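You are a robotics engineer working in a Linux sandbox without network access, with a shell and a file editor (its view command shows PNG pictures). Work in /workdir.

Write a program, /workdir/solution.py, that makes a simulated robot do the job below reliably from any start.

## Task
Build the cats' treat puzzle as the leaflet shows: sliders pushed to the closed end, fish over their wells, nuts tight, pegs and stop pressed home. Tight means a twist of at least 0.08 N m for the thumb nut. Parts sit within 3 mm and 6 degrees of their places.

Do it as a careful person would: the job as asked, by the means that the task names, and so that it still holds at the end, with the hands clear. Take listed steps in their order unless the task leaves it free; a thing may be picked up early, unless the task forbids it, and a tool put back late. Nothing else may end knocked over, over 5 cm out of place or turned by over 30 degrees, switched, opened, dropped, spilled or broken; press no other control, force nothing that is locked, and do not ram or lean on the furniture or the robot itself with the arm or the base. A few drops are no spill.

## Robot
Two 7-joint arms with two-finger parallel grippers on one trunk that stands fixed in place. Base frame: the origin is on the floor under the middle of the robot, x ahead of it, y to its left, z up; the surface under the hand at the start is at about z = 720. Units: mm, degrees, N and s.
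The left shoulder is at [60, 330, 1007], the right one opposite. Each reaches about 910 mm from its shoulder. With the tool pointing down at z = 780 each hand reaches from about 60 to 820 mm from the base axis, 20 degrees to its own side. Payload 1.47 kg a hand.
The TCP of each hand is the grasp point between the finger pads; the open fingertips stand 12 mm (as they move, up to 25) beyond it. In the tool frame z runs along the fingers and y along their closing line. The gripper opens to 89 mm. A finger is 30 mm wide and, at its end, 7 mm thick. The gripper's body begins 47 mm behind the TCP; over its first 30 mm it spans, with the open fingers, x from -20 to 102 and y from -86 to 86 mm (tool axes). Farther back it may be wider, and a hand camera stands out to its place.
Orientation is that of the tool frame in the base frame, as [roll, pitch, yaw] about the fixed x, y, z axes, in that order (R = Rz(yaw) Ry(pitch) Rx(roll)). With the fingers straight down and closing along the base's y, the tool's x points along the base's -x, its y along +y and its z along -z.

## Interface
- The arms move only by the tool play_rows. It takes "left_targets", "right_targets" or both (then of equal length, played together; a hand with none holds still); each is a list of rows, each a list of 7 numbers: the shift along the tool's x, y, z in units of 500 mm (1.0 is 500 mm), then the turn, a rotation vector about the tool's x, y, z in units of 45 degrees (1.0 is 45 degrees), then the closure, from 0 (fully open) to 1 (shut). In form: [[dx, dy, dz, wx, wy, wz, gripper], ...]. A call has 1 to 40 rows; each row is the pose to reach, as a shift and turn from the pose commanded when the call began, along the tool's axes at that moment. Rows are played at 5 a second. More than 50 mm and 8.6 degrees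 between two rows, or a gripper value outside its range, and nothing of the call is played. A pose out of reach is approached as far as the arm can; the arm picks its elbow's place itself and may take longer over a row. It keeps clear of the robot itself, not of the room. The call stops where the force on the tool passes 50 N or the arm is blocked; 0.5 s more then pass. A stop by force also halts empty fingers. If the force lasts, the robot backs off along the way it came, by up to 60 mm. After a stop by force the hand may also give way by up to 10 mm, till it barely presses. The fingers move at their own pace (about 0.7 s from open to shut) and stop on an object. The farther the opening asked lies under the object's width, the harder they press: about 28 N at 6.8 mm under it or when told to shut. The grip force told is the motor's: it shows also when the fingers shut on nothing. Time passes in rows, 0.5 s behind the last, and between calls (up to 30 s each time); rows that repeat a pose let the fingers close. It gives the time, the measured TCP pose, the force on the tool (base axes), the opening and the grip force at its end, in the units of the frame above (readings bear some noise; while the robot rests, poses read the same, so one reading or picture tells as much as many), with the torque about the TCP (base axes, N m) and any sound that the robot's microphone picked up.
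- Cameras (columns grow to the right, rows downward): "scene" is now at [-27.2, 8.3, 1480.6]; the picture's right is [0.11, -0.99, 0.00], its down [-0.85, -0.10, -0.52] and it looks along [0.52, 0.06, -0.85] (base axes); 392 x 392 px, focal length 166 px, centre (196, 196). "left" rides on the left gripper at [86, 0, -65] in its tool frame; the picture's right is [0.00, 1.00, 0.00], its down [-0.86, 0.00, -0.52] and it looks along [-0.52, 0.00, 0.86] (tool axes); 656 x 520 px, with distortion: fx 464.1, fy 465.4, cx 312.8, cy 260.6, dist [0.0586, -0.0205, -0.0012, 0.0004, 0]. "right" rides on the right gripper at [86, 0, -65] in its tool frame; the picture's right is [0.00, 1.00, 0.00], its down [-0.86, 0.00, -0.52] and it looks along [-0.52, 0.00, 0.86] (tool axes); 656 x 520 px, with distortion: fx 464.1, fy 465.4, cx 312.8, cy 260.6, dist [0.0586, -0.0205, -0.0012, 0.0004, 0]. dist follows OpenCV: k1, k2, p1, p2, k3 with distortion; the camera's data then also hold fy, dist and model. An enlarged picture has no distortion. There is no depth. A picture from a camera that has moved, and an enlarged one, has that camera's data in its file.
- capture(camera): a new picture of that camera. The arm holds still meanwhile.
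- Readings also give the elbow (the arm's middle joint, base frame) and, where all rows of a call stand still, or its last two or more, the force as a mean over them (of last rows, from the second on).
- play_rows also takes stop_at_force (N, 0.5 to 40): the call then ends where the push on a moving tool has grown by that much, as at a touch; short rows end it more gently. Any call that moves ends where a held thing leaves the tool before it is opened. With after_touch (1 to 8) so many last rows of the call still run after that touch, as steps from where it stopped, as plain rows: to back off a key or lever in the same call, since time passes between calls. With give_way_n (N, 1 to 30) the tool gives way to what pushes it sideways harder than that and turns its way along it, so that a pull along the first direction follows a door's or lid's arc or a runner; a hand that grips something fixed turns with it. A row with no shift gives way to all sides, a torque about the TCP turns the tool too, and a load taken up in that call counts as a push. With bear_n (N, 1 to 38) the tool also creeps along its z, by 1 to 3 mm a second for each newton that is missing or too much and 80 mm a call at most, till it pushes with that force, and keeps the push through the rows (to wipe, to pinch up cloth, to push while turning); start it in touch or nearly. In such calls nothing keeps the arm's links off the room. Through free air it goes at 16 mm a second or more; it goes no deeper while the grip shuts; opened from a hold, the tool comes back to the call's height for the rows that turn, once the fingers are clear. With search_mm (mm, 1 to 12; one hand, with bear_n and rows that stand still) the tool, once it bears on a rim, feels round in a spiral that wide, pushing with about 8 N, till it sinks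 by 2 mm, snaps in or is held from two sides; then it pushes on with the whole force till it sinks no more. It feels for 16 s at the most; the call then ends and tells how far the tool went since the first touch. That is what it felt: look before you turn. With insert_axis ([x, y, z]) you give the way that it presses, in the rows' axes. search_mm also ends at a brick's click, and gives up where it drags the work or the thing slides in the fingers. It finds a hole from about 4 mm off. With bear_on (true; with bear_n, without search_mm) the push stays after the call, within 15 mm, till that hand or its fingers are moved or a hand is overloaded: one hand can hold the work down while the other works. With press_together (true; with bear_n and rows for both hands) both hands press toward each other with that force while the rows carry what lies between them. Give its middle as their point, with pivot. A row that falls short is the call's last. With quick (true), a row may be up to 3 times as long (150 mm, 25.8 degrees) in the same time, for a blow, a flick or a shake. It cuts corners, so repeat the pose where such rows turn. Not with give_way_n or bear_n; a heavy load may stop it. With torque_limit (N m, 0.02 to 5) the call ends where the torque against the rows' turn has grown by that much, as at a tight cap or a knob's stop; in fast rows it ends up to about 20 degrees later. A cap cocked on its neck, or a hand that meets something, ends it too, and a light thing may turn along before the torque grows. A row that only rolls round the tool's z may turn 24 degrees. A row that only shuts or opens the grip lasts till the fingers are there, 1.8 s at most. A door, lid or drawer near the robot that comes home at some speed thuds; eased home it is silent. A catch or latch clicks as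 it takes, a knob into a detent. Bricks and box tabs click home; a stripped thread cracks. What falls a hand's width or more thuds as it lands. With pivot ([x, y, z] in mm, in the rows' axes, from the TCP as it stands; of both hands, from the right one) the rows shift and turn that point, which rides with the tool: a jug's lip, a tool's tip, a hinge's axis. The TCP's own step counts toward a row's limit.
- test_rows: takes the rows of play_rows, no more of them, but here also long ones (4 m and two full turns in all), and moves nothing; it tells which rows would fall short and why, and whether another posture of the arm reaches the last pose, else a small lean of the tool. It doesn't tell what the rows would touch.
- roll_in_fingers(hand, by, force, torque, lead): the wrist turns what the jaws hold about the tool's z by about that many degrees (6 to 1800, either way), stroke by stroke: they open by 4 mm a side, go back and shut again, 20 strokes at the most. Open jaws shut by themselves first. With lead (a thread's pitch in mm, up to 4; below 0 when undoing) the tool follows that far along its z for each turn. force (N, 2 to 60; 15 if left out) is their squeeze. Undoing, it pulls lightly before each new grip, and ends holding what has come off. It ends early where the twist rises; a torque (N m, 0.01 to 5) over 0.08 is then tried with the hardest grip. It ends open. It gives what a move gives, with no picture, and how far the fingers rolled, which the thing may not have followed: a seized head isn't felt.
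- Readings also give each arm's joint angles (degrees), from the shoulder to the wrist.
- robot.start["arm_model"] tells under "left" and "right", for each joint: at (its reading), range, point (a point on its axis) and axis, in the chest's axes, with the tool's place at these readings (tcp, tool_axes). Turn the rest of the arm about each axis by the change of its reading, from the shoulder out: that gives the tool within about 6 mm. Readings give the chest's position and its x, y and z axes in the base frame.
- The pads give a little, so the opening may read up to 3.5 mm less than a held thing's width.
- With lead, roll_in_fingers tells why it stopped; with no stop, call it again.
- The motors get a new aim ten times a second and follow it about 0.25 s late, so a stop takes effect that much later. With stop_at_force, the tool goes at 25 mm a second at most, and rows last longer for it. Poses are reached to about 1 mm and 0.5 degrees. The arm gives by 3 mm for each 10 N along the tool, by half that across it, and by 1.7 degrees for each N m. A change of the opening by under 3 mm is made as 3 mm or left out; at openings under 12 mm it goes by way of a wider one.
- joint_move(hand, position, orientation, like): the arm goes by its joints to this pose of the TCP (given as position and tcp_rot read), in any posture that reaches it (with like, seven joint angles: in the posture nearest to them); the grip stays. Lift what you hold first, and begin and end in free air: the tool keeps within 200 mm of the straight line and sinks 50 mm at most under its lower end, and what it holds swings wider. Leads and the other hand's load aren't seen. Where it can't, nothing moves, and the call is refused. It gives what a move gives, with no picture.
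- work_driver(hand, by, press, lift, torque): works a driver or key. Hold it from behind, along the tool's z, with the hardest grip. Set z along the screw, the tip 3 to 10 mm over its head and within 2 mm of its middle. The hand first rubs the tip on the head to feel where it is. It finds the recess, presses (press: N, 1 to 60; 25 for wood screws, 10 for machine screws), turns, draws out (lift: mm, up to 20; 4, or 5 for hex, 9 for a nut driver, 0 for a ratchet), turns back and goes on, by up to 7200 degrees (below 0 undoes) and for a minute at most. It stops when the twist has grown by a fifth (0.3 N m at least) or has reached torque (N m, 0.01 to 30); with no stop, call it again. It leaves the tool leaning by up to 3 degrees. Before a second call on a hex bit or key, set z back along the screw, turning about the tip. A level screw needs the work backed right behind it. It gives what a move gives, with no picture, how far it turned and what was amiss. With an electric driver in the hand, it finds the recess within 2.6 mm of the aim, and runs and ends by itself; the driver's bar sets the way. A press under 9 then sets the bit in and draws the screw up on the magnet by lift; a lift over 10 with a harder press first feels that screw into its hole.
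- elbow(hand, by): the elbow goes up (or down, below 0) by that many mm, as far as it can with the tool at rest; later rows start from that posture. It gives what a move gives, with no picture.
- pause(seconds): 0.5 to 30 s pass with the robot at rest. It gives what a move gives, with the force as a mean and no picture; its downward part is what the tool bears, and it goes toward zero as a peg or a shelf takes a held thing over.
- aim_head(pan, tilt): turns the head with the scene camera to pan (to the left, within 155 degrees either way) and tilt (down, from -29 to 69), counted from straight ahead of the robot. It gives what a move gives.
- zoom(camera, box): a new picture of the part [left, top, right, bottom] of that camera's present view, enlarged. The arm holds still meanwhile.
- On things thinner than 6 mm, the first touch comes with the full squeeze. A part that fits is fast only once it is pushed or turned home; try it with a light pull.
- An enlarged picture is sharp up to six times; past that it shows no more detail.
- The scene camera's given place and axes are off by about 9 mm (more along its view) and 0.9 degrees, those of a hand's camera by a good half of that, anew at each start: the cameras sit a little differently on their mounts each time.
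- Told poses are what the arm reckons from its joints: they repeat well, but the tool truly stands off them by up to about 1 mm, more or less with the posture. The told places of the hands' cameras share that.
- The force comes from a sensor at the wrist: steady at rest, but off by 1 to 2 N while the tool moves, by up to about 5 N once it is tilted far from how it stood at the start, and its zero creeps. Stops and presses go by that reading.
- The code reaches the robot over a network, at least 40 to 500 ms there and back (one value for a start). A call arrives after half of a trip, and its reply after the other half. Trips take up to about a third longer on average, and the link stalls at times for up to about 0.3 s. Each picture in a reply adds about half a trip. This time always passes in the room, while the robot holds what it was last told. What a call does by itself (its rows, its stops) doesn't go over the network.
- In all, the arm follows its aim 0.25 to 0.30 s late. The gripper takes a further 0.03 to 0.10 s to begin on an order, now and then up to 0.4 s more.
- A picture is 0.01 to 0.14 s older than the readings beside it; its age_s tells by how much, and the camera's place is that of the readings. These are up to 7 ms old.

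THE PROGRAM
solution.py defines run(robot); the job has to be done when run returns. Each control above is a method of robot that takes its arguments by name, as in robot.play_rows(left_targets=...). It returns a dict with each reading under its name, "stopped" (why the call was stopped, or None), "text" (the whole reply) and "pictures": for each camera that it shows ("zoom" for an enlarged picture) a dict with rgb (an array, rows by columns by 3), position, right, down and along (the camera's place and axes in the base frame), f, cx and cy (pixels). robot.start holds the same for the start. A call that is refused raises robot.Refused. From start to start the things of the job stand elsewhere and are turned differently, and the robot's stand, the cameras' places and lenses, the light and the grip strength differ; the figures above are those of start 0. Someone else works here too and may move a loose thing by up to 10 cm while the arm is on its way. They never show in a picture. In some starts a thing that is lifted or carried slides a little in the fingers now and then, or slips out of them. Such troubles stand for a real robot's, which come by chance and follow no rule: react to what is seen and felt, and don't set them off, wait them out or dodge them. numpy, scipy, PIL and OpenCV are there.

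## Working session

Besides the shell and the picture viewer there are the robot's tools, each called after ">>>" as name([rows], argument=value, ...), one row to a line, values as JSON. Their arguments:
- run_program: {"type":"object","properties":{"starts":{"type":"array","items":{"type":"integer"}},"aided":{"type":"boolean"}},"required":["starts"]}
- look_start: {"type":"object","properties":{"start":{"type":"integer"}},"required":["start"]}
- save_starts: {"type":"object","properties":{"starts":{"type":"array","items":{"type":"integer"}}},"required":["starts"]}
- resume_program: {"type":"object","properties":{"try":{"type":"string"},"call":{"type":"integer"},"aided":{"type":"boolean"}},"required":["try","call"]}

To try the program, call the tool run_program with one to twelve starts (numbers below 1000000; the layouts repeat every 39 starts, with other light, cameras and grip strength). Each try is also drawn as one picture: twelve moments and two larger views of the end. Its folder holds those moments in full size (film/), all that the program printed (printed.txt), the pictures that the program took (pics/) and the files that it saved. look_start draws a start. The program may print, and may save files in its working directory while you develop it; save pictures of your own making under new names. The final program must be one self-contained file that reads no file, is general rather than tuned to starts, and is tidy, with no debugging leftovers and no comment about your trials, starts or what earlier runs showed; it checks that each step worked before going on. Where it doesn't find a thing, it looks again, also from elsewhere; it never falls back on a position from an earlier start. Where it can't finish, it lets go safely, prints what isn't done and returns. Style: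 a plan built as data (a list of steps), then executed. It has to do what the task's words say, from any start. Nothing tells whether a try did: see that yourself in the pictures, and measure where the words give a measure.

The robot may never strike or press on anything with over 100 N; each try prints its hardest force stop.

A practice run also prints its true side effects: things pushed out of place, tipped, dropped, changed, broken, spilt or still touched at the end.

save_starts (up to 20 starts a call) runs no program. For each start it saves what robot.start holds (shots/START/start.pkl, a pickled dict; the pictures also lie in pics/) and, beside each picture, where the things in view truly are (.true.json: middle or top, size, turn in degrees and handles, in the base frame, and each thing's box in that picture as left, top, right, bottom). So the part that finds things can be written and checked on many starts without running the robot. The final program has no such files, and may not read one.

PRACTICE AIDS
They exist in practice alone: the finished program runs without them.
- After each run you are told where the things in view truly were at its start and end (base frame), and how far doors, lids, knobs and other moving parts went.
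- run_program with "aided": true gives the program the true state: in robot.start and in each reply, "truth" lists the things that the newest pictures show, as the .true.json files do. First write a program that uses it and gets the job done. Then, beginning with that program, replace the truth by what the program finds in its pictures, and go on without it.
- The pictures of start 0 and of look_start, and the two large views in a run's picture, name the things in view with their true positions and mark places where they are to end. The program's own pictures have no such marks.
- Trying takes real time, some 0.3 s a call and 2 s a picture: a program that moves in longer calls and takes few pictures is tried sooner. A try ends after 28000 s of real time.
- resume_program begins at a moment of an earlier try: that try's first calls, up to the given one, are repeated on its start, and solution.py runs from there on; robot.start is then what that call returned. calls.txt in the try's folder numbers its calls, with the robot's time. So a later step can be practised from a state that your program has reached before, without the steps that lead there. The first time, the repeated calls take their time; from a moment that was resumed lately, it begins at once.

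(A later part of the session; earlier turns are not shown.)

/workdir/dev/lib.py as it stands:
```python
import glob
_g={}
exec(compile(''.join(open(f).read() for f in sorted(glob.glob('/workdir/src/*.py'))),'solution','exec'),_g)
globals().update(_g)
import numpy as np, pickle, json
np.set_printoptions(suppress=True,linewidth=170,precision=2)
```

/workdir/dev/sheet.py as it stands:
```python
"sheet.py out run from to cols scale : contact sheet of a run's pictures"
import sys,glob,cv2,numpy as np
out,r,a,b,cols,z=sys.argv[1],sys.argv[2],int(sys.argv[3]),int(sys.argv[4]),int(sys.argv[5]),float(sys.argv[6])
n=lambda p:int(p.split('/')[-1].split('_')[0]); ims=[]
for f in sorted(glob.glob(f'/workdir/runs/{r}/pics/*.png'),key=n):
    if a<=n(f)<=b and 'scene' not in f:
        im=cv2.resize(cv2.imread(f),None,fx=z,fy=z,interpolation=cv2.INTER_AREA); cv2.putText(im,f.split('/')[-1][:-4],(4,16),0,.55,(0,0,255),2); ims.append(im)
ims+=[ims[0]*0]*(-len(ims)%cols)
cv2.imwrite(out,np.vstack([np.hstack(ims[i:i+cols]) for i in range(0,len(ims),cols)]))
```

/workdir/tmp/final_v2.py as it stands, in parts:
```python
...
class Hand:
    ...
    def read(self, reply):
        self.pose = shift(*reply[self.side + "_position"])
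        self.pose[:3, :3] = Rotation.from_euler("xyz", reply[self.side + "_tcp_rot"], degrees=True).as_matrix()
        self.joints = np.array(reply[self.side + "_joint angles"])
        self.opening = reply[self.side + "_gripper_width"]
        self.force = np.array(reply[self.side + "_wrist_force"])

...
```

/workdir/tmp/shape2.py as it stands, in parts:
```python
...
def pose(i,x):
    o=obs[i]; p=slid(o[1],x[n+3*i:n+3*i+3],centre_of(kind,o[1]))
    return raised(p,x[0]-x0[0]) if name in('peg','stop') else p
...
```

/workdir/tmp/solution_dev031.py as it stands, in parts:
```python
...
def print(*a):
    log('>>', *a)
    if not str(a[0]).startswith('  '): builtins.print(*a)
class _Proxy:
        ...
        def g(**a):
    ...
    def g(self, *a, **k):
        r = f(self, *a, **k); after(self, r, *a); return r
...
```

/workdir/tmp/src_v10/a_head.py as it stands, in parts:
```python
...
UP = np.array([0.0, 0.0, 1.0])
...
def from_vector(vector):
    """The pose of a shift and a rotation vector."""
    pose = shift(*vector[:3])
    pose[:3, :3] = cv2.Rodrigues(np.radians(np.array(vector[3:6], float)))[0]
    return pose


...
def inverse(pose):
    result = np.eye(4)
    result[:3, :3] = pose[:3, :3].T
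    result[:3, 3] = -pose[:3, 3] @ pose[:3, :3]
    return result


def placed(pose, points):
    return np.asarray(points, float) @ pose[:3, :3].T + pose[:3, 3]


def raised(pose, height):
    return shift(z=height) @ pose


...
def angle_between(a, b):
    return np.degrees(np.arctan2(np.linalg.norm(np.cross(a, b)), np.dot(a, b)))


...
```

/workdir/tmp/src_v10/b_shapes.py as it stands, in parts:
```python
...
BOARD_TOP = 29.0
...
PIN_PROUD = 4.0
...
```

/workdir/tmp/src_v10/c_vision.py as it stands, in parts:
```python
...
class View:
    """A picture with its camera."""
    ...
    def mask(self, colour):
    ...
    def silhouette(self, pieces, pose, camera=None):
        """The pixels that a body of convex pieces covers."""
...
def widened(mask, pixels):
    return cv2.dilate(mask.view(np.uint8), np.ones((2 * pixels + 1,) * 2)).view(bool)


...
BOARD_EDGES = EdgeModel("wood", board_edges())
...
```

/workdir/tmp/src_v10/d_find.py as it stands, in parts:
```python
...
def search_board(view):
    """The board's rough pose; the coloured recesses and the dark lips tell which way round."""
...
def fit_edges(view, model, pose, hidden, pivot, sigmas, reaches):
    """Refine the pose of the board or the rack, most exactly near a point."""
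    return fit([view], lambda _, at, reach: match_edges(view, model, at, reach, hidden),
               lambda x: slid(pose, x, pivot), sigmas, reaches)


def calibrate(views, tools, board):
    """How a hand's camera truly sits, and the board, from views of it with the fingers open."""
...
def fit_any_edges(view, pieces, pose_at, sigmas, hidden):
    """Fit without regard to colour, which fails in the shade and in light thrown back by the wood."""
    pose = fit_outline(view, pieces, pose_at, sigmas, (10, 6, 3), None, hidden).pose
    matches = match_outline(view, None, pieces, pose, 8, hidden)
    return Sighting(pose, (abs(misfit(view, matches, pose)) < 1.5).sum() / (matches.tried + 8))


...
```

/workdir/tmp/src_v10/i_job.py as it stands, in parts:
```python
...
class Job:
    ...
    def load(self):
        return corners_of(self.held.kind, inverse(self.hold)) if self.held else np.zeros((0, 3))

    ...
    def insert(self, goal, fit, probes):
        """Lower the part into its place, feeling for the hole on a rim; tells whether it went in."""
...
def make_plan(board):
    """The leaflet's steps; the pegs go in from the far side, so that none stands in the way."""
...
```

View /workdir/tmp/s1.png

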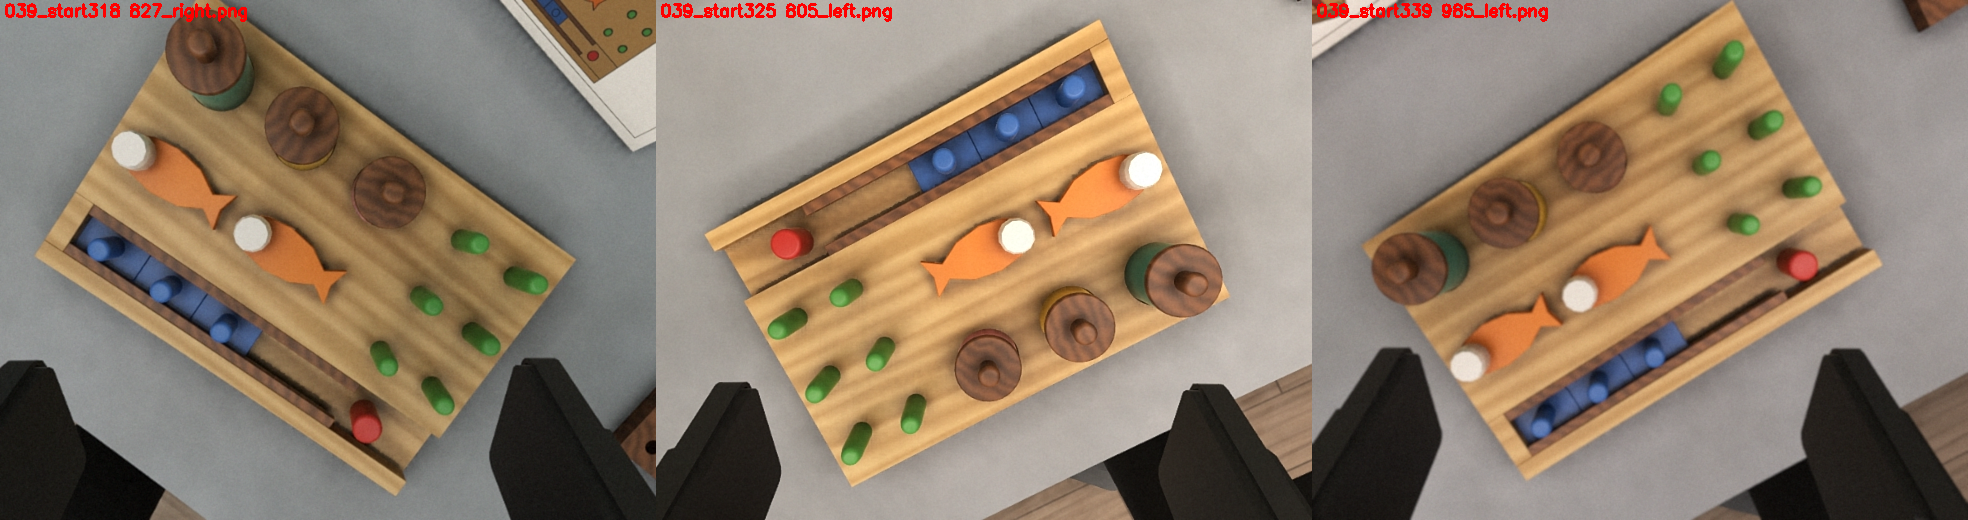

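```bash
cd /workdir && sed -n 425,525p runs/039_start326/calls.txt | tr '\n' ';'; python dev/sheet.py tmp/s1.png 039_start326 380 600 7 0.42; python - <<'EOF'
import json,glob,numpy as np
for f in sorted(glob.glob('/workdir/runs/039_start326/pics/*.json'),key=lambda p:int(p.split('/')[-1].split('_')[0])):
    n=int(f.split('/')[-1].split('_')[0])
    if 380<=n<=600:
        p=json.load(open(f)); print(f.split('/')[-1],np.round(p['position']),np.round(p['along'],2))
EOF
```

```text
425 1017.1 s test_rows;426 1021.9 s play_rows;427 1024.4 s test_rows;428 1029.4 s play_rows;429 1029.7 s capture;430 1031.2 s play_rows;431 1033.0 s play_rows;432 1034.4 s play_rows;433 1036.1 s play_rows;434 1036.4 s test_rows;435 1045.0 s play_rows;436 1046.4 s play_rows;437 1046.7 s capture;438 1048.0 s play_rows;439 1050.3 s play_rows;440 1051.3 s play_rows;441 1052.2 s play_rows;442 1053.2 s play_rows;443 1054.2 s play_rows;444 1055.3 s play_rows;445 1056.6 s play_rows;446 1058.0 s play_rows;447 1058.2 s capture;448 1058.7 s capture;449 1061.0 s play_rows;450 1061.3 s test_rows;451 1065.9 s play_rows;452 1067.7 s play_rows;453 1068.0 s capture;454 1069.5 s play_rows;455 1071.5 s play_rows;456 1072.9 s play_rows;457 1075.0 s play_rows;458 1075.2 s test_rows;459 1079.8 s play_rows;460 1081.0 s joint_move;461 1083.1 s play_rows;462 1083.5 s capture;463 1084.7 s play_rows;464 1087.2 s play_rows;465 1088.2 s play_rows;466 1089.2 s play_rows;467 1090.2 s play_rows;468 1091.2 s play_rows;469 1092.4 s play_rows;470 1093.5 s play_rows;471 1094.9 s play_rows;472 1095.2 s capture;473 1095.6 s capture;474 1099.2 s play_rows;475 1099.5 s test_rows;476 1103.8 s play_rows;477 1105.6 s play_rows;478 1105.8 s capture;479 1107.3 s play_rows;480 1109.3 s play_rows;481 1110.8 s play_rows;482 1112.3 s play_rows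;483 1112.6 s test_rows;484 1114.1 s play_rows;485 1115.8 s play_rows;486 1116.1 s capture;487 1117.5 s play_rows;488 1119.3 s play_rows;489 1120.5 s play_rows;490 1121.8 s play_rows;491 1123.0 s play_rows;492 1123.2 s test_rows;493 1127.1 s play_rows;494 1128.1 s play_rows;495 1128.3 s capture;496 1129.9 s play_rows;497 1131.7 s play_rows;498 1132.9 s play_rows;499 1135.2 s play_rows;500 1135.5 s test_rows;501 1141.8 s play_rows;502 1144.1 s joint_move;503 1145.3 s play_rows;504 1146.7 s play_rows;505 1147.1 s test_rows;506 1151.7 s play_rows;507 1152.0 s capture;508 1152.5 s test_rows;509 1154.0 s play_rows;510 1154.3 s capture;511 1154.8 s test_rows;512 1159.2 s play_rows;513 1159.4 s capture;514 1160.0 s test_rows;515 1166.2 s play_rows;516 1166.5 s capture;517 1169.7 s test_rows;518 1175.2 s play_rows;519 1177.2 s joint_move;520 1177.6 s test_rows;521 1186.5 s play_rows;522 1190.9 s play_rows;523 1192.0 s play_rows;524 1192.3 s capture;525 1193.8 s play_rows;393_right.json [502. -38. 943.] [ 0.47  0.13 -0.87]
398_right.json [580.  45. 904.] [-0.26 -0.45 -0.86]
413_right.json [580.  45. 918.] [-0.26 -0.45 -0.85]
421_right.json [ 561. -237.  816.] [ 0.05  0.88 -0.47]
436_right.json [ 561. -235.  783.] [ 0.05  0.88 -0.47]
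448_right.json [ 561. -236.  817.] [ 0.05  0.88 -0.47]
467_right.json [ 560. -239.  782.] [ 0.06  0.88 -0.47]
478_right.json [ 560. -237.  817.] [ 0.06  0.88 -0.46]
486_right.json [469. -14. 914.] [ 0.24  0.42 -0.88]
497_right.json [469. -13. 941.] [ 0.25  0.42 -0.87]
498_right.json [469. -13. 941.] [ 0.25  0.42 -0.87]
503_right.json [672. -32. 825.] [-0.43 -0.72 -0.54]
512_right.json [487. -74. 912.] [-0.01  0.55 -0.83]
522_right.json [488. -77. 936.] [-0.    0.57 -0.82]
523_right.json [488. -77. 936.] [-0.    0.57 -0.82]
528_right.json [500. -12. 863.] [ 0.08 -0.51 -0.86]
537_right.json [457. -42. 830.] [ 0.   -0.51 -0.86]
546_right.json [ 579. -128.  815.] [-0.89  0.   -0.47]
558_right.json [ 455.   30. 1028.] [-0.07 -0.07 -0.99]
561_right.json [ 379.  -38. 1031.] [ 0.18  0.16 -0.97]
564_right.json [ 379.  136. 1018.] [ 0.17 -0.4  -0.9 ]
567_right.json [ 562.  -31. 1017.] [-0.42  0.13 -0.9 ]
576_left.json [570. -93. 867.] [ 0.49  0.17 -0.86]
584_left.json [ 374. -129.  833.] [ 0.52  0.   -0.86]
593_left.json [ 576. -128.  826.] [-0.84  0.   -0.54]
```

View /workdir/tmp/s1.png

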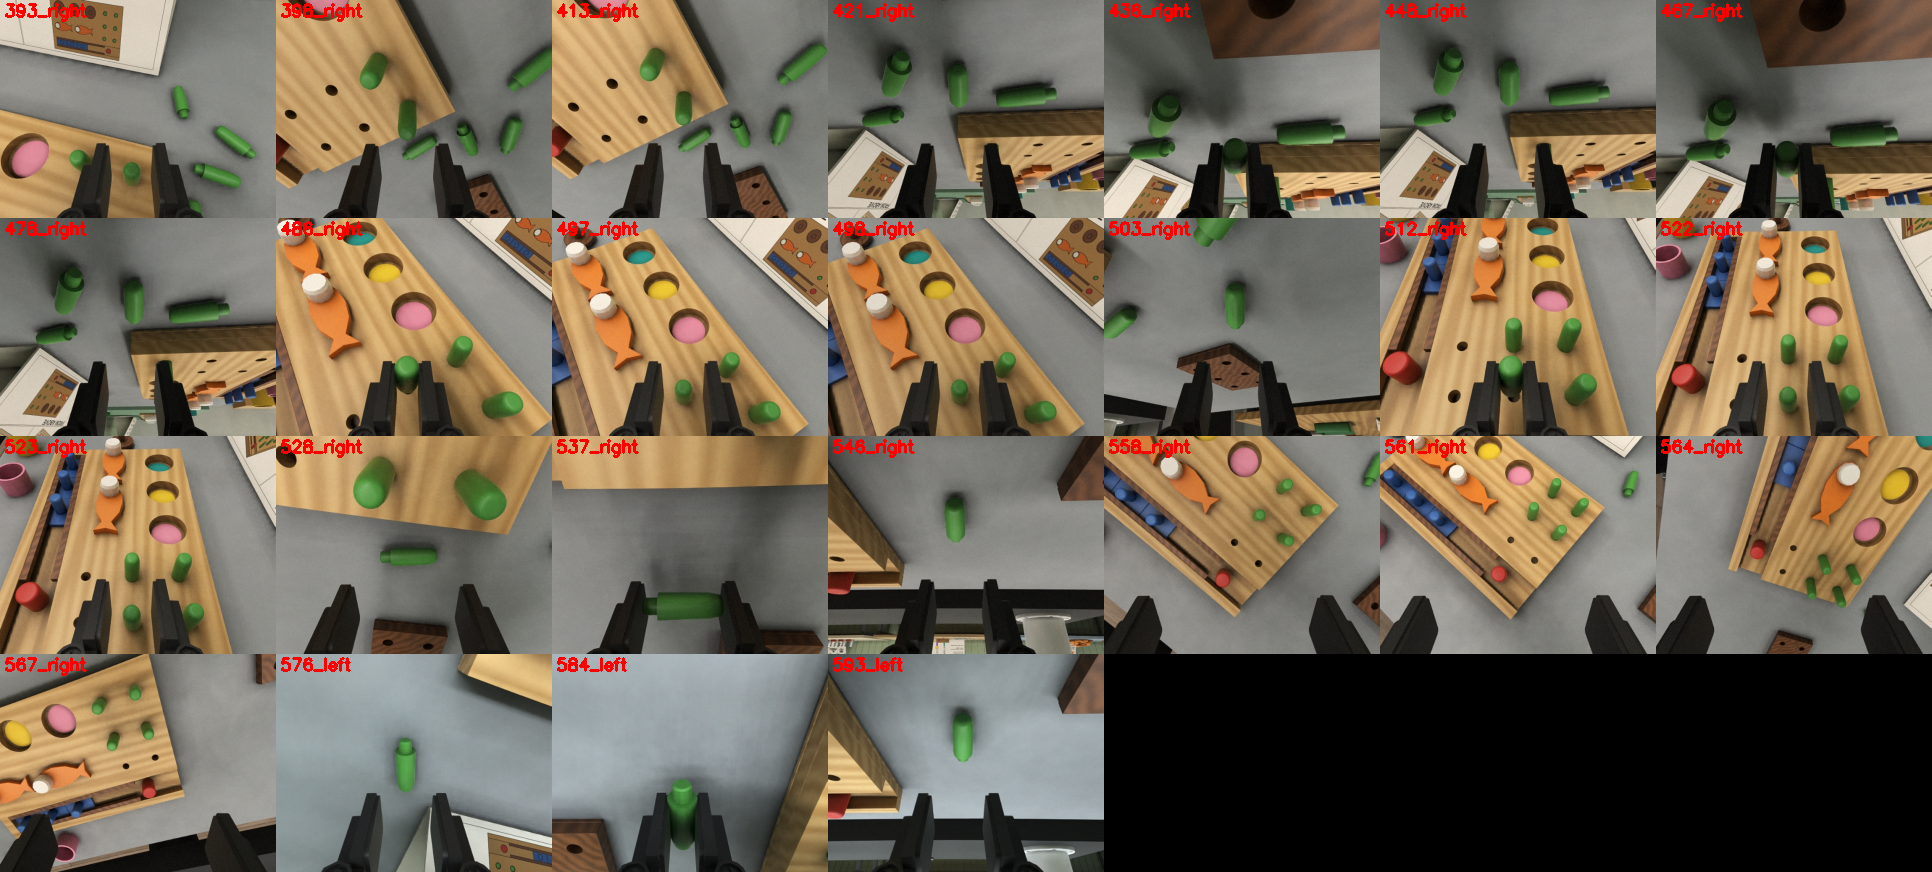

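```bash
cd /workdir && export OPENBLAS_NUM_THREADS=1; cat > tmp/t70.py <<'EOF'
"heights of the pins in the last overview pictures, against their home places"
import sys,glob; sys.path.insert(0,'/workdir/dev')
from show import *
for run in sys.argv[1:]:
    R=f'/workdir/runs/{run}/pics/'
    def pic(n):
        p=json.load(open(R+n+'.json')); p['rgb']=cv2.imread(R+n+'.png')[...,::-1].copy(); return p
    names=sorted([f.split('/')[-1][:-4] for f in glob.glob(R+'*.png') if 'scene' not in f],key=lambda n:int(n.split('_')[0]))
    n=names[-1]; v=View(pic(n),gains=View(pic('000_'+n.split('_')[1])).gains)
    b=search_board(v).pose
    steps=[s for s in make_plan(b) if s.kind]
    homes=[(s,raised(s.places[-1],-PIN_PROUD) if s.kind.name in('peg','stop') else s.places[-1]) for s in steps]
    hid=widened(v.fingers|v.silhouette([placed(h,p) for s,h in homes for p in s.kind.pieces],b),4)
    f=fit_any_edges(v,[],lambda x:b,(1,),hid) if False else None
    for sig in [(20,20,20,3,3,3)]:
        correction,bb=calibrate([v],[v.told],b); v.pose=v.told@correction; b=bb.pose
    out=[]
    for s,h in homes:
        if s.kind.name not in('peg','stop'): continue
        sunk=BOARD_TOP-h[2,3]
        pcs=[np.maximum(p,(-np.inf,-np.inf,sunk)) for p in s.kind.pieces if p[:,2].max()>sunk+1]
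        r=fit_any_edges(v,pcs,lambda x:b@h@from_vector(x),(.3,.3,4,.3,.3,.01),widened(v.fingers,2))
        out.append('%s %+.1f(q%.1f)'%(s.kind.name[0],(inverse(b@h)@r.pose)[2,3],r.quality))
    print(run,'board q%.2f'%bb.quality,' '.join(out),flush=True)
EOF
python tmp/t70.py 037_start333 037_start341 037_start349 038_start336 038_start343 038_start345 038_start350 039_start318 039_start325 039_start339
```

```text
037_start333 board q0.84 s +1.7(q0.6) p +1.3(q0.9) p -0.4(q0.9) p -0.0(q0.8) p +1.4(q0.9) p +1.3(q0.8) p +0.2(q0.9)
037_start341 board q0.83 s +1.2(q0.6) p +0.6(q0.9) p -0.3(q0.9) p +0.5(q0.9) p +2.2(q0.9) p +0.6(q0.9) p +0.4(q0.9)
037_start349 board q0.84 s +1.2(q0.6) p +0.7(q0.9) p +0.8(q0.9) p +1.1(q0.9) p +0.4(q0.9) p +0.6(q0.9) p +2.6(q0.9)
038_start336 board q0.88 s +1.7(q0.6) p -0.1(q0.9) p +0.2(q0.9) p +0.2(q0.8) p -0.0(q0.9) p +0.2(q0.8) p +0.2(q0.9)
038_start343 board q0.89 s +1.1(q0.6) p +0.7(q0.9) p +1.5(q0.9) p +0.3(q0.9) p +0.7(q0.9) p +0.5(q0.9) p +0.8(q0.9)
038_start345 board q0.77 s +1.1(q0.6) p +0.8(q0.9) p +0.2(q0.9) p +1.6(q0.9) p +0.7(q0.9) p +1.0(q0.9) p +1.4(q0.9)
038_start350 board q0.82 s +1.7(q0.6) p +0.1(q0.9) p +0.3(q0.9) p +0.0(q0.9) p +1.5(q0.9) p +0.8(q0.9) p +0.5(q0.9)
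039_start318 board q0.87 s +1.1(q0.6) p +0.7(q0.9) p +0.4(q0.9) p +1.4(q0.9) p +0.5(q0.9) p +1.0(q0.9) p +0.1(q0.9)
039_start325 board q0.85 s +1.5(q0.6) p +1.1(q0.9) p +1.1(q0.9) p +1.0(q0.9) p +0.8(q0.9) p +1.1(q0.9) p +0.8(q0.9)
039_start339 board q0.85 s +1.6(q0.6) p -0.9(q0.9) p -0.2(q0.9) p -1.4(q0.8) p -0.5(q0.9) p +0.3(q0.9) p +0.1(q0.9)
```

```bash
cd /workdir && md5sum solution.py tmp/final_v2.py runs/039_start326/solution.py; sed -n 1,50p solution.py; grep -n "#" solution.py | cut -c1-170; grep -n "print(" solution.py; grep -n -i "trial\|debug\|earlier\|truth\|todo" solution.py
```

```text
5771a586c1b6b659ee438441bf9ed9f6  solution.py
5771a586c1b6b659ee438441bf9ed9f6  tmp/final_v2.py
5771a586c1b6b659ee438441bf9ed9f6  runs/039_start326/solution.py
"""Build the cats' treat puzzle in the order of its leaflet.

The hand cameras are calibrated on the board and on the fingers, and the table is surveyed.
Each step of the plan (see make_plan) then takes one part: a grasp that suits both ends of the
trip is chosen with a model of the arms, the part is looked at before it is taken and again in
the fingers over its place, it is set in by feel, and the result is checked in a picture.

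Poses are 4 x 4 matrices in the base frame. Units are mm, degrees and N.
"""
import contextlib
import functools
import itertools
from collections import namedtuple

import cv2
import numpy as np
from scipy.ndimage import binary_fill_holes, map_coordinates
from scipy.spatial.transform import Rotation

TABLE = 720.0
UP = np.array([0.0, 0.0, 1.0])


class Trouble(Exception):
    """Something did not go as planned; the step may be tried again."""


class OutOfReach(Trouble):
    """The arm has no posture for a pose."""


class Refused(Trouble):
    """The robot did not take a call."""


# ---------------------------------------------------------------- poses

def shift(x=0.0, y=0.0, z=0.0):
    pose = np.eye(4)
    pose[:3, 3] = x, y, z
    return pose


def turn(axis, angle):
    """The pose turned by angle about the x, y or z axis; angle may be an array."""
    i, j = {"x": (1, 2), "y": (2, 0), "z": (0, 1)}[axis]
    angle = np.radians(angle)
    pose = np.zeros(np.shape(angle) + (4, 4)) + np.eye(4)
    pose[..., i, i] = pose[..., j, j] = np.cos(angle)
    pose[..., j, i] = np.sin(angle)
36:# ---------------------------------------------------------------- poses
117:# ---------------------------------------------------------------- the kit
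139:# The board's frame: origin on the table under its middle, x toward the channel's open end.
157:# How far a pin stands out of its hole in the board before it is pressed home.
159:# The leaflet's frame: origin under the middle of its lower edge, x toward its back.
173:# pose: the tool in the part's frame; spins: turns about the part's z that give a like grasp;
174:# final: whether the part can be set in with it, or only be moved on the table;
175:# askew: how far the closing fingers turn a lying pin into line.
177:# pieces: convex bodies; rest: how it lies on the table; symmetry: turns about its z that
178:# leave it the same; yaws: the turns on the table that look different; mark: a round edge on
179:# one end face, which tells that end from the other.
211:# The lean and askew with which a lying pin is moved on the table.
244:# What shows of a slider between the channel's lips.
268:# ---------------------------------------------------------------- pictures
270:# Each colour is one or more ranges of hue (degrees), saturation and value (0 to 1).
285:# Where the camera's red is burnt out, ranges of hue and of blue over green take their place.
409:# ---------------------------------------------------------------- fitting models to edges
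561:# ---------------------------------------------------------------- finding things
790:# ---------------------------------------------------------------- finding a part that lies anyhow
870:# ---------------------------------------------------------------- a model of the arms
1007:# ---------------------------------------------------------------- moving a hand
1009:# How high the gripper travels over the table, how high over things, and how far a load may slide down.
1011:# Per newton of downward push the arm gives this far upward and outward.
1241:# ---------------------------------------------------------------- choosing grasps
1243:# hold: the tool in the part's frame; goal: the part's pose at the end of the move;
1244:# target: "table", "rack", "board", or "anyhow" for a part that is only to lie more handily.
1368:# ---------------------------------------------------------------- what is where
1370:# By how much a sighting from close by counts for more.
1514:# ---------------------------------------------------------------- the job
1517:# How to look: from which side (0 is from the shoulder), with which lean, from how far.
1521:# Where each hand looks for parts, with y toward its own side.
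1526:# A held part that fits its picture worse than doubt may have slid or tipped; that must fit better by gain.
1531:# A part is lowered in rows of step till the push is force, and then pressed with nudge so that a chamfer guides it.
1532:# It is in once it stands less than slack above its place, or sinks by drop under a rim that it met.
1533:# Each round begins with a look and goes on with probes (shifts in the part's frame), or else with a spiral search.
1534:# Less than threaded above its place it has slipped past the rim, and is only lowered further.
1546:# How a fish can swing and a slider run back, and how much of that is let pass (at each tightening of the nut).
1561:    # ------------------------------------------------------------ looking
1705:    # ------------------------------------------------------------ taking and carrying
1913:    # ------------------------------------------------------------ working in the board
1998:    # ------------------------------------------------------------ the skills
2130:# ---------------------------------------------------------------- the plan
2132:# places: the poses that the part takes in turn, in the board's frame; other: a step whose part must stay put.
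2166:            print(f"{words}: {trouble}")
2179:    print("Not done: " + "; ".join(step.words for step in plan) if plan else "The puzzle is built.")
```

```bash
cd /workdir && export OPENBLAS_NUM_THREADS=1; cat > tmp/t71.py <<'EOF'
"heights of the pegs over many late pictures"
import sys,glob; sys.path.insert(0,'/workdir/dev')
from show import *
M=np.eye(4); M[:3,3]=86,0,-65; M[:3,:3]=np.c_[(0,1,0),(-0.855,0,-0.518),(-0.518,0,0.855)]; M[:3,:3]=Rotation.from_matrix(M[:3,:3]).as_matrix()
run,first=sys.argv[1],int(sys.argv[2])
R=f'/workdir/runs/{run}/pics/'
def pic(n):
    p=json.load(open(R+n+'.json')); p['rgb']=cv2.imread(R+n+'.png')[...,::-1].copy(); return p
names=sorted([f.split('/')[-1][:-4] for f in glob.glob(R+'*.png') if 'scene' not in f],key=lambda n:int(n.split('_')[0]))
cor,gains={},{}
for side in('left','right'):
    ns=[n for n in names if n.endswith(side)]; gains[side]=View(pic(ns[0])).gains
    vs=[View(pic(n),gains=gains[side]) for n in ns[1:4]]
    cor[side],b=calibrate(vs,[v.told@inverse(M) for v in vs],search_board(vs[-1]).pose); print(side,b.quality)
def view(n): s=n.split('_')[1]; return View(pic(n),cor[s],gains[s])
b=search_board(view(names[-1])).pose
steps=[s for s in make_plan(b) if s.kind]
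homes=[(s,raised(s.places[-1],-PIN_PROUD) if s.kind.name in('peg','stop') else s.places[-1]) for s in steps]
allp=[placed(h,p) for s,h in homes for p in s.kind.pieces]
for n in names:
    if int(n.split('_')[0])<first: continue
    v=view(n); hid=widened(v.fingers|v.silhouette(allp,b),4)
    f=fit_edges(v,BOARD_EDGES,b,hid,placed(b,(110,40,29)),(3,3,.3),(20,10,5,3,2))
    if f.quality<.5: continue
    out=[]
    for s,h in homes:
        if s.kind.name!='peg': continue
        sunk=BOARD_TOP-h[2,3]; g=f.pose@h
        pcs=[np.maximum(p,(-np.inf,-np.inf,sunk)) for p in s.kind.pieces if p[:,2].max()>sunk+1]
        sil=v.silhouette(pcs,g); d=g[:3,3]+30*UP-v.pose[:3,3]
        if sil.sum()<200 or (sil&v.mask('green').astype(bool)).sum()<.7*sil.sum() or sil[[0,-1]].any() or sil[:,[0,-1]].any(): out.append('      -     '); continue
        r=fit_any_edges(v,pcs,lambda x:g@from_vector(x),(.7,.7,4,1,1,.01),widened(v.fingers,2))
        out.append('%+.1f(%2.0f° %.1f)'%((inverse(g)@r.pose)[2,3],angle_between(d/np.linalg.norm(d),-UP),r.quality))
    if any('(' in o for o in out): print(n.ljust(10),' '.join(out),flush=True)
EOF
python tmp/t71.py 037_start341 520; python tmp/t71.py 037_start349 700
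```

```text
left 0.9757539917208752
right 0.9928783382789318
526_right  +0.0(30° 0.9)       -            -            -            -            -     
527_right  +0.1(30° 0.9)       -            -            -            -            -     
546_right  +0.4(40° 0.9)       -            -            -            -            -     
561_right  +0.1(35° 0.9)       -            -            -            -            -     
566_right        -            -            -            -      +4.2(34° 0.9)       -     
580_right        -            -            -            -      +0.2(31° 0.9)       -     
613_right  +0.5(45° 0.9) +0.4(43° 0.9) +0.1(35° 0.9)       -      -0.3(26° 0.9)       -     
628_right  +0.4(40° 0.9) +0.3(37° 0.9) -0.1(31° 0.9)       -            -            -     
633_right        -            -      +0.3(32° 0.9)       -            -            -     
647_right        -      +0.6(46° 0.9) +0.1(30° 0.9)       -            -            -     
left 0.9744047619047619
right 0.992886781268524
700_right  +1.1(43° 0.9)       -      +0.9(35° 0.9)       -            -            -     
709_right  +1.2(38° 0.9) +0.9(33° 0.9)       -            -            -            -     
710_right  +1.2(38° 0.9) +0.8(33° 0.9)       -            -            -            -     
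809_right        -            -      +1.3(55° 0.9)       -            -            -     
825_right  +0.4(45° 0.9) +0.8(53° 0.8)       -            -      +0.5(50° 0.9) +2.1(56° 0.9)
829_right  +0.5(33° 0.9)       -      +0.4(28° 0.9)       -            -      +1.7(32° 0.9)
```

```bash
cd /workdir && tail -8 runs/037_start349/calls.txt; tail -8 runs/037_start341/calls.txt; cat > solution.py <<'EOF'
def run(robot):
    for t in robot.capture(camera="right")["truth"]:
        print({k: v for k, v in t.items() if k not in ("box", "boxes", "handles")})
EOF
```

```text
777 1559.2 s capture
778 1559.8 s test_rows
779 1560.8 s play_rows
780 1561.0 s capture
781 1561.4 s capture
782 1561.9 s test_rows
783 1567.0 s play_rows
784 1569.4 s joint_move
714 1315.1 s capture
715 1315.3 s capture
716 1315.7 s test_rows
717 1316.5 s play_rows
718 1316.6 s capture
719 1316.8 s capture
720 1317.1 s test_rows
721 1323.5 s play_rows
```

>>> resume_program(try="037_start349", call=781, aided=true)

```text
start 349: the program ran to its end; ended at 1560 s after 1 calls; force stops 0; side effects: none; picture: runs/040_start349/film.png
truly, at the start (base frame, mm): puzzle board middle [533.0, -100.0, 744.0], turned -90.0 degrees; blue slider middle [352.0, -307.0, 736.0], turned -115.0 degrees; blue slider middle [436.0, -330.0, 736.0], turned -105.0 degrees; blue slider middle [526.0, -325.0, 736.0], turned -77.0 degrees; teal cup middle [375.0, 298.0, 747.0], turned -70.0 degrees; cup lid middle [317.0, 123.0, 733.0], turned 97.0 degrees; yellow cup middle [337.0, -178.0, 741.0], turned -148.0 degrees; cup lid middle [374.0, 207.0, 733.0], turned 142.0 degrees; pink cup middle [546.0, 111.0, 736.0], turned 109.0 degrees; cup lid middle [475.0, 130.0, 733.0], turned -84.0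 degrees; orange fish middle [439.0, -565.0, 725.0], turned -86.0 degrees; orange fish middle [435.0, -417.0, 725.0], turned 9.0 degrees; green peg middle [628.0, -305.0, 728.0], turned -11.0 degrees; green peg middle [773.0, -432.0, 728.0], turned 38.0 degrees; green peg middle [694.0, -314.0, 728.0], turned -1.0 degrees; green peg middle [694.0, -143.0, 728.0], turned 141.0 degrees
truly, at the end (base frame, mm): puzzle board middle [535.0, -99.0, 744.0], turned -91.0 degrees; blue slider middle [460.0, -78.0, 751.0], turned -91.0 degrees; blue slider middle [461.0, 22.0, 751.0], turned -91.0 degrees; blue slider middle [461.0, -28.0, 751.0], turned -91.0 degrees; teal cup middle [607.0, 20.0, 762.0], turned -86.0 degrees; cup lid middle [606.0, -50.0, 784.0], turned 66.0 degrees; yellow cup middle [606.0, -50.0, 756.0], turned -105.0 degrees; cup lid middle [606.0, -121.0, 774.0], turned 81.0 degrees; pink cup middle [605.0, -121.0, 751.0], turned 124.0 degrees; cup lid middle [475.0, 130.0, 734.0], turned -84.0 degrees; orange fish middle [530.0, -87.0, 754.0], turned -92.0 degrees; orange fish middle [531.0, 9.0, 754.0], turned -91.0 degrees; green peg middle [558.0, -231.0, 764.0], turned -58.0 degrees; green peg middle [508.0, -231.0, 765.0], turned -78.0 degrees; green peg middle [509.0, -184.0, 764.0], turned -118.0 degrees; green peg middle [609.0, -185.0, 764.0], turned -57.0 degrees
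{'name': 'puzzle board', 'centre': [535.0, -99.0, 744.0], 'size': [320.0, 220.0, 49.0], 'yaw': -91.0, 'tilt': 0, 'foot_top_z': [720.0, 769.0]}
{'name': 'blue slider', 'centre': [460.0, -78.0, 751.0], 'size': [50.0, 40.0, 32.0], 'yaw': -91.0, 'tilt': 0, 'foot_top_z': [735.0, 767.0]}
{'name': 'blue slider', 'centre': [461.0, 22.0, 751.0], 'size': [50.0, 40.0, 32.0], 'yaw': -91.0, 'tilt': 0, 'foot_top_z': [735.0, 767.0]}
{'name': 'blue slider', 'centre': [461.0, -28.0, 751.0], 'size': [50.0, 40.0, 32.0], 'yaw': -91.0, 'tilt': 0, 'foot_top_z': [735.0, 767.0]}
{'name': 'teal cup', 'centre': [607.0, 20.0, 762.0], 'size': [46.0, 46.0, 54.0], 'yaw': -86.0, 'tilt': 0, 'foot_top_z': [735.0, 789.0]}
{'name': 'cup lid', 'centre': [606.0, -50.0, 784.0], 'size': [48.0, 48.0, 27.0], 'yaw': 66.0, 'tilt': 0, 'foot_top_z': [771.0, 798.0]}
{'name': 'yellow cup', 'centre': [606.0, -50.0, 756.0], 'size': [46.0, 46.0, 42.0], 'yaw': -105.0, 'tilt': 0, 'foot_top_z': [735.0, 777.0]}
{'name': 'cup lid', 'centre': [606.0, -121.0, 774.0], 'size': [48.0, 48.0, 27.0], 'yaw': 81.0, 'tilt': 0, 'foot_top_z': [761.0, 788.0]}
{'name': 'pink cup', 'centre': [605.0, -121.0, 751.0], 'size': [46.0, 46.0, 32.0], 'yaw': 124.0, 'tilt': 0, 'foot_top_z': [735.0, 767.0]}
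{'name': 'cup lid', 'centre': [475.0, 130.0, 734.0], 'size': [48.0, 48.0, 27.0], 'yaw': -84.0, 'tilt': 0, 'foot_top_z': [720.0, 747.0]}
{'name': 'orange fish', 'centre': [530.0, -87.0, 754.0], 'size': [80.0, 36.0, 10.0], 'yaw': -92.0, 'tilt': 0, 'foot_top_z': [749.0, 759.0]}
{'name': 'orange fish', 'centre': [531.0, 9.0, 754.0], 'size': [80.0, 36.0, 10.0], 'yaw': -91.0, 'tilt': 0, 'foot_top_z': [749.0, 759.0]}
{'name': 'green peg', 'centre': [558.0, -231.0, 764.0], 'size': [16.0, 16.0, 47.0], 'yaw': -58.0, 'tilt': 1, 'foot_top_z': [740.0, 787.0]}
{'name': 'green peg', 'centre': [508.0, -231.0, 765.0], 'size': [16.0, 16.0, 47.0], 'yaw': -78.0, 'tilt': 1, 'foot_top_z': [741.0, 788.0]}
{'name': 'green peg', 'centre': [509.0, -184.0, 764.0], 'size': [16.0, 16.0, 47.0], 'yaw': -118.0, 'tilt': 0, 'foot_top_z': [740.0, 787.0]}
{'name': 'green peg', 'centre': [609.0, -185.0, 764.0], 'size': [16.0, 16.0, 47.0], 'yaw': -57.0, 'tilt': 1, 'foot_top_z': [741.0, 788.0]}
```

```bash
cd /workdir && cat solution.py | head -5; cp tmp/final_v2.py solution.py; md5sum solution.py runs/037_start333/solution.py runs/038_start336/solution.py runs/039_start339/solution.py; python -c "compile(open('solution.py').read(),'s','exec'); print('compiles')"; wc -l solution.py; ls runs | tail -4; ls runs/040_start349/pics | tail
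```

```text
def run(robot):
    for t in robot.capture(camera="right")["truth"]:
        print({k: v for k, v in t.items() if k not in ("box", "boxes", "handles")})
5771a586c1b6b659ee438441bf9ed9f6  solution.py
5771a586c1b6b659ee438441bf9ed9f6  runs/037_start333/solution.py
5771a586c1b6b659ee438441bf9ed9f6  runs/038_start336/solution.py
5771a586c1b6b659ee438441bf9ed9f6  runs/039_start339/solution.py
compiles
2181 solution.py
039_start325
039_start326
039_start339
040_start349
840_right.json
840_right.png
841_right.json
841_right.png
```

```bash
cd /workdir && export OPENBLAS_NUM_THREADS=1; sed -e 's/sil.sum()<200 or (sil&v.mask(.green.).astype(bool)).sum()<.7\*sil.sum() or sil\[\[0,-1\]\].any() or sil\[:,\[0,-1\]\].any()/sil.sum()<200 or (sil\&v.mask("green").astype(bool)).sum()<.45*sil.sum()/' -e 's/if f.quality<.5: continue/if f.quality<.3: continue/' tmp/t71.py > tmp/t72.py; python tmp/t72.py 037_start341 370; python dev/sheet.py tmp/s1.png 037_start341 440 650 6 0.48
```

```text
left 0.9757539917208752
right 0.9928783382789318
388_right  +15.5(12° 0.7)       -            -            -            -            -     
430_right  +3.2(10° 0.9)       -            -            -            -            -     
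435_right  +4.3(34° 0.9)       -            -            -            -            -     
450_right  -0.0(31° 0.9)       -            -            -            -            -     
462_right  -0.2(26° 0.9)       -            -            -            -            -     
473_right  -0.1(23° 0.9) -1.6(11° 0.9)       -            -            -            -     
474_right  -0.1(23° 0.9) -1.4(11° 0.9)       -            -            -            -     
491_right  +0.3(29° 0.9) +0.4(31° 0.9)       -            -            -            -     
503_right  -0.1(25° 0.9) +0.1(27° 0.9) -0.9(10° 0.9)       -            -            -     
504_right  +0.0(25° 0.9) +0.0(27° 0.9) -0.8(10° 0.9)       -            -            -     
517_right  +0.3(36° 0.9) -0.1(29° 0.9) -0.3(26° 0.9) +14.4(13° 0.4)       -            -     
526_right  +0.0(30° 0.9) -0.5(25° 0.9) -0.2(22° 0.9) -1.2(10° 0.9)       -            -     
527_right  +0.1(30° 0.9) -0.4(25° 0.9) -0.1(22° 0.9) -1.0(10° 0.9)       -            -     
546_right  +0.4(40° 0.9)       -      +0.4(27° 0.9) +0.5(26° 0.9)       -            -     
561_right  +0.1(35° 0.9)       -      -0.1(23° 0.9) -0.1(22° 0.9) +3.7(10° 0.9)       -     
566_right        -            -      +0.6(15° 0.9) +1.1(24° 0.9) +4.2(34° 0.9)       -     
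580_right        -            -      +0.5(14° 0.9) +0.6(22° 0.9) +0.2(31° 0.9)       -     
613_right  +0.5(45° 0.9) +0.4(43° 0.9) +0.1(35° 0.9) +0.1(29° 0.9) -0.3(26° 0.9)       -     
628_right  +0.4(40° 0.9) +0.3(37° 0.9) -0.1(31° 0.9) +0.2(25° 0.9) +0.1(22° 0.9) +1.8(10° 0.9)
633_right        -      +0.3(50° 0.9) +0.3(32° 0.9) +0.9(41° 0.9) -0.4(17° 0.9) +4.7(33° 0.9)
647_right  -0.1(42° 0.9) +0.6(46° 0.9) +0.1(30° 0.9) +0.7(38° 0.9) -0.5(16° 0.9) +0.8(31° 0.9)
698_left         -      +4.5(13° 0.2)       -      +2.9(36° 0.9)       -            -     
704_left         -            -            -      +4.6(31° 0.5)       -            -     
735_right        -            -            -      +0.5(37° 0.9)       -            -     
740_right        -      +0.3(27° 0.8)       -      +0.6(33° 0.9)       -            -     
751_right        -      +0.6( 8° 0.9)       -      +1.0(24° 0.9)       -            -     
756_right        -      +0.0( 7° 0.9)       -      +0.7(19° 0.9)       -      -0.3(35° 0.9)
759_right        -            -            -      +0.6(23° 0.8) -0.1(27° 0.9) -0.8(19° 0.9)
762_right  +0.1(20° 0.9) -1.0(13° 0.9) -0.0(19° 0.9) +0.5(11° 0.9) +0.3(21° 0.9) -0.1(15° 0.9)
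763_right  -0.1(20° 0.9) -1.1(13° 0.9) -0.1(19° 0.9) +0.5(11° 0.9) +0.2(21° 0.9) -0.1(15° 0.9)
766_right  -0.2(20° 0.9) -1.1(13° 0.9) -0.2(19° 0.9) +0.4(11° 0.9) +0.2(21° 0.9) -0.3(15° 0.9)
767_right  -0.1(20° 0.9) -1.1(13° 0.9) -0.1(19° 0.9) +0.4(11° 0.9) +0.2(21° 0.9) -0.2(15° 0.9)
770_right  -0.1(20° 0.9) -1.1(14° 0.9) -0.2(19° 0.9) +0.4(11° 0.9) +0.1(21° 0.9) -0.3(15° 0.9)
771_right  -0.1(20° 0.9) -1.1(14° 0.9) -0.2(19° 0.9) +0.5(11° 0.9) +0.1(21° 0.9) -0.2(15° 0.9)
```

View /workdir/tmp/s1.png

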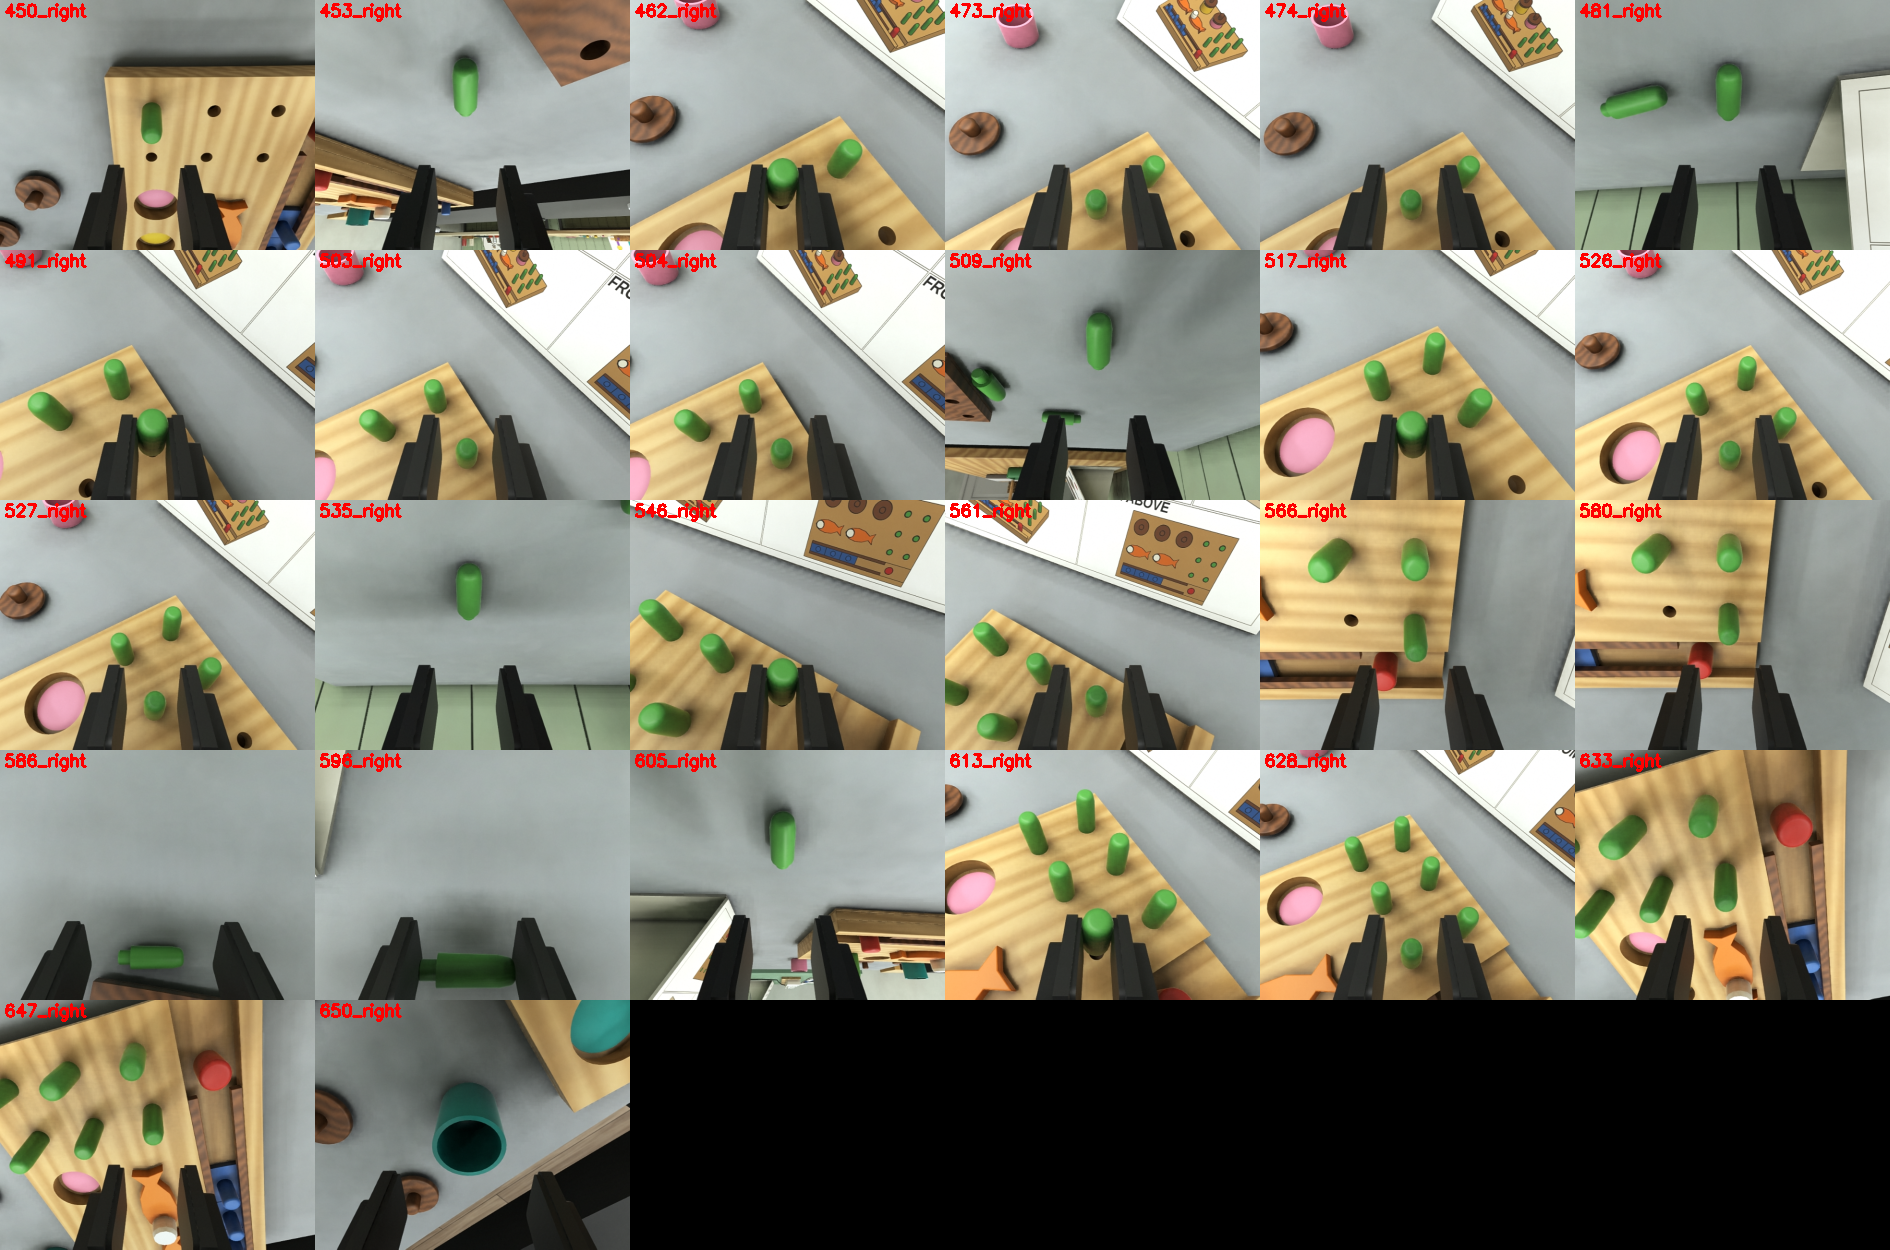

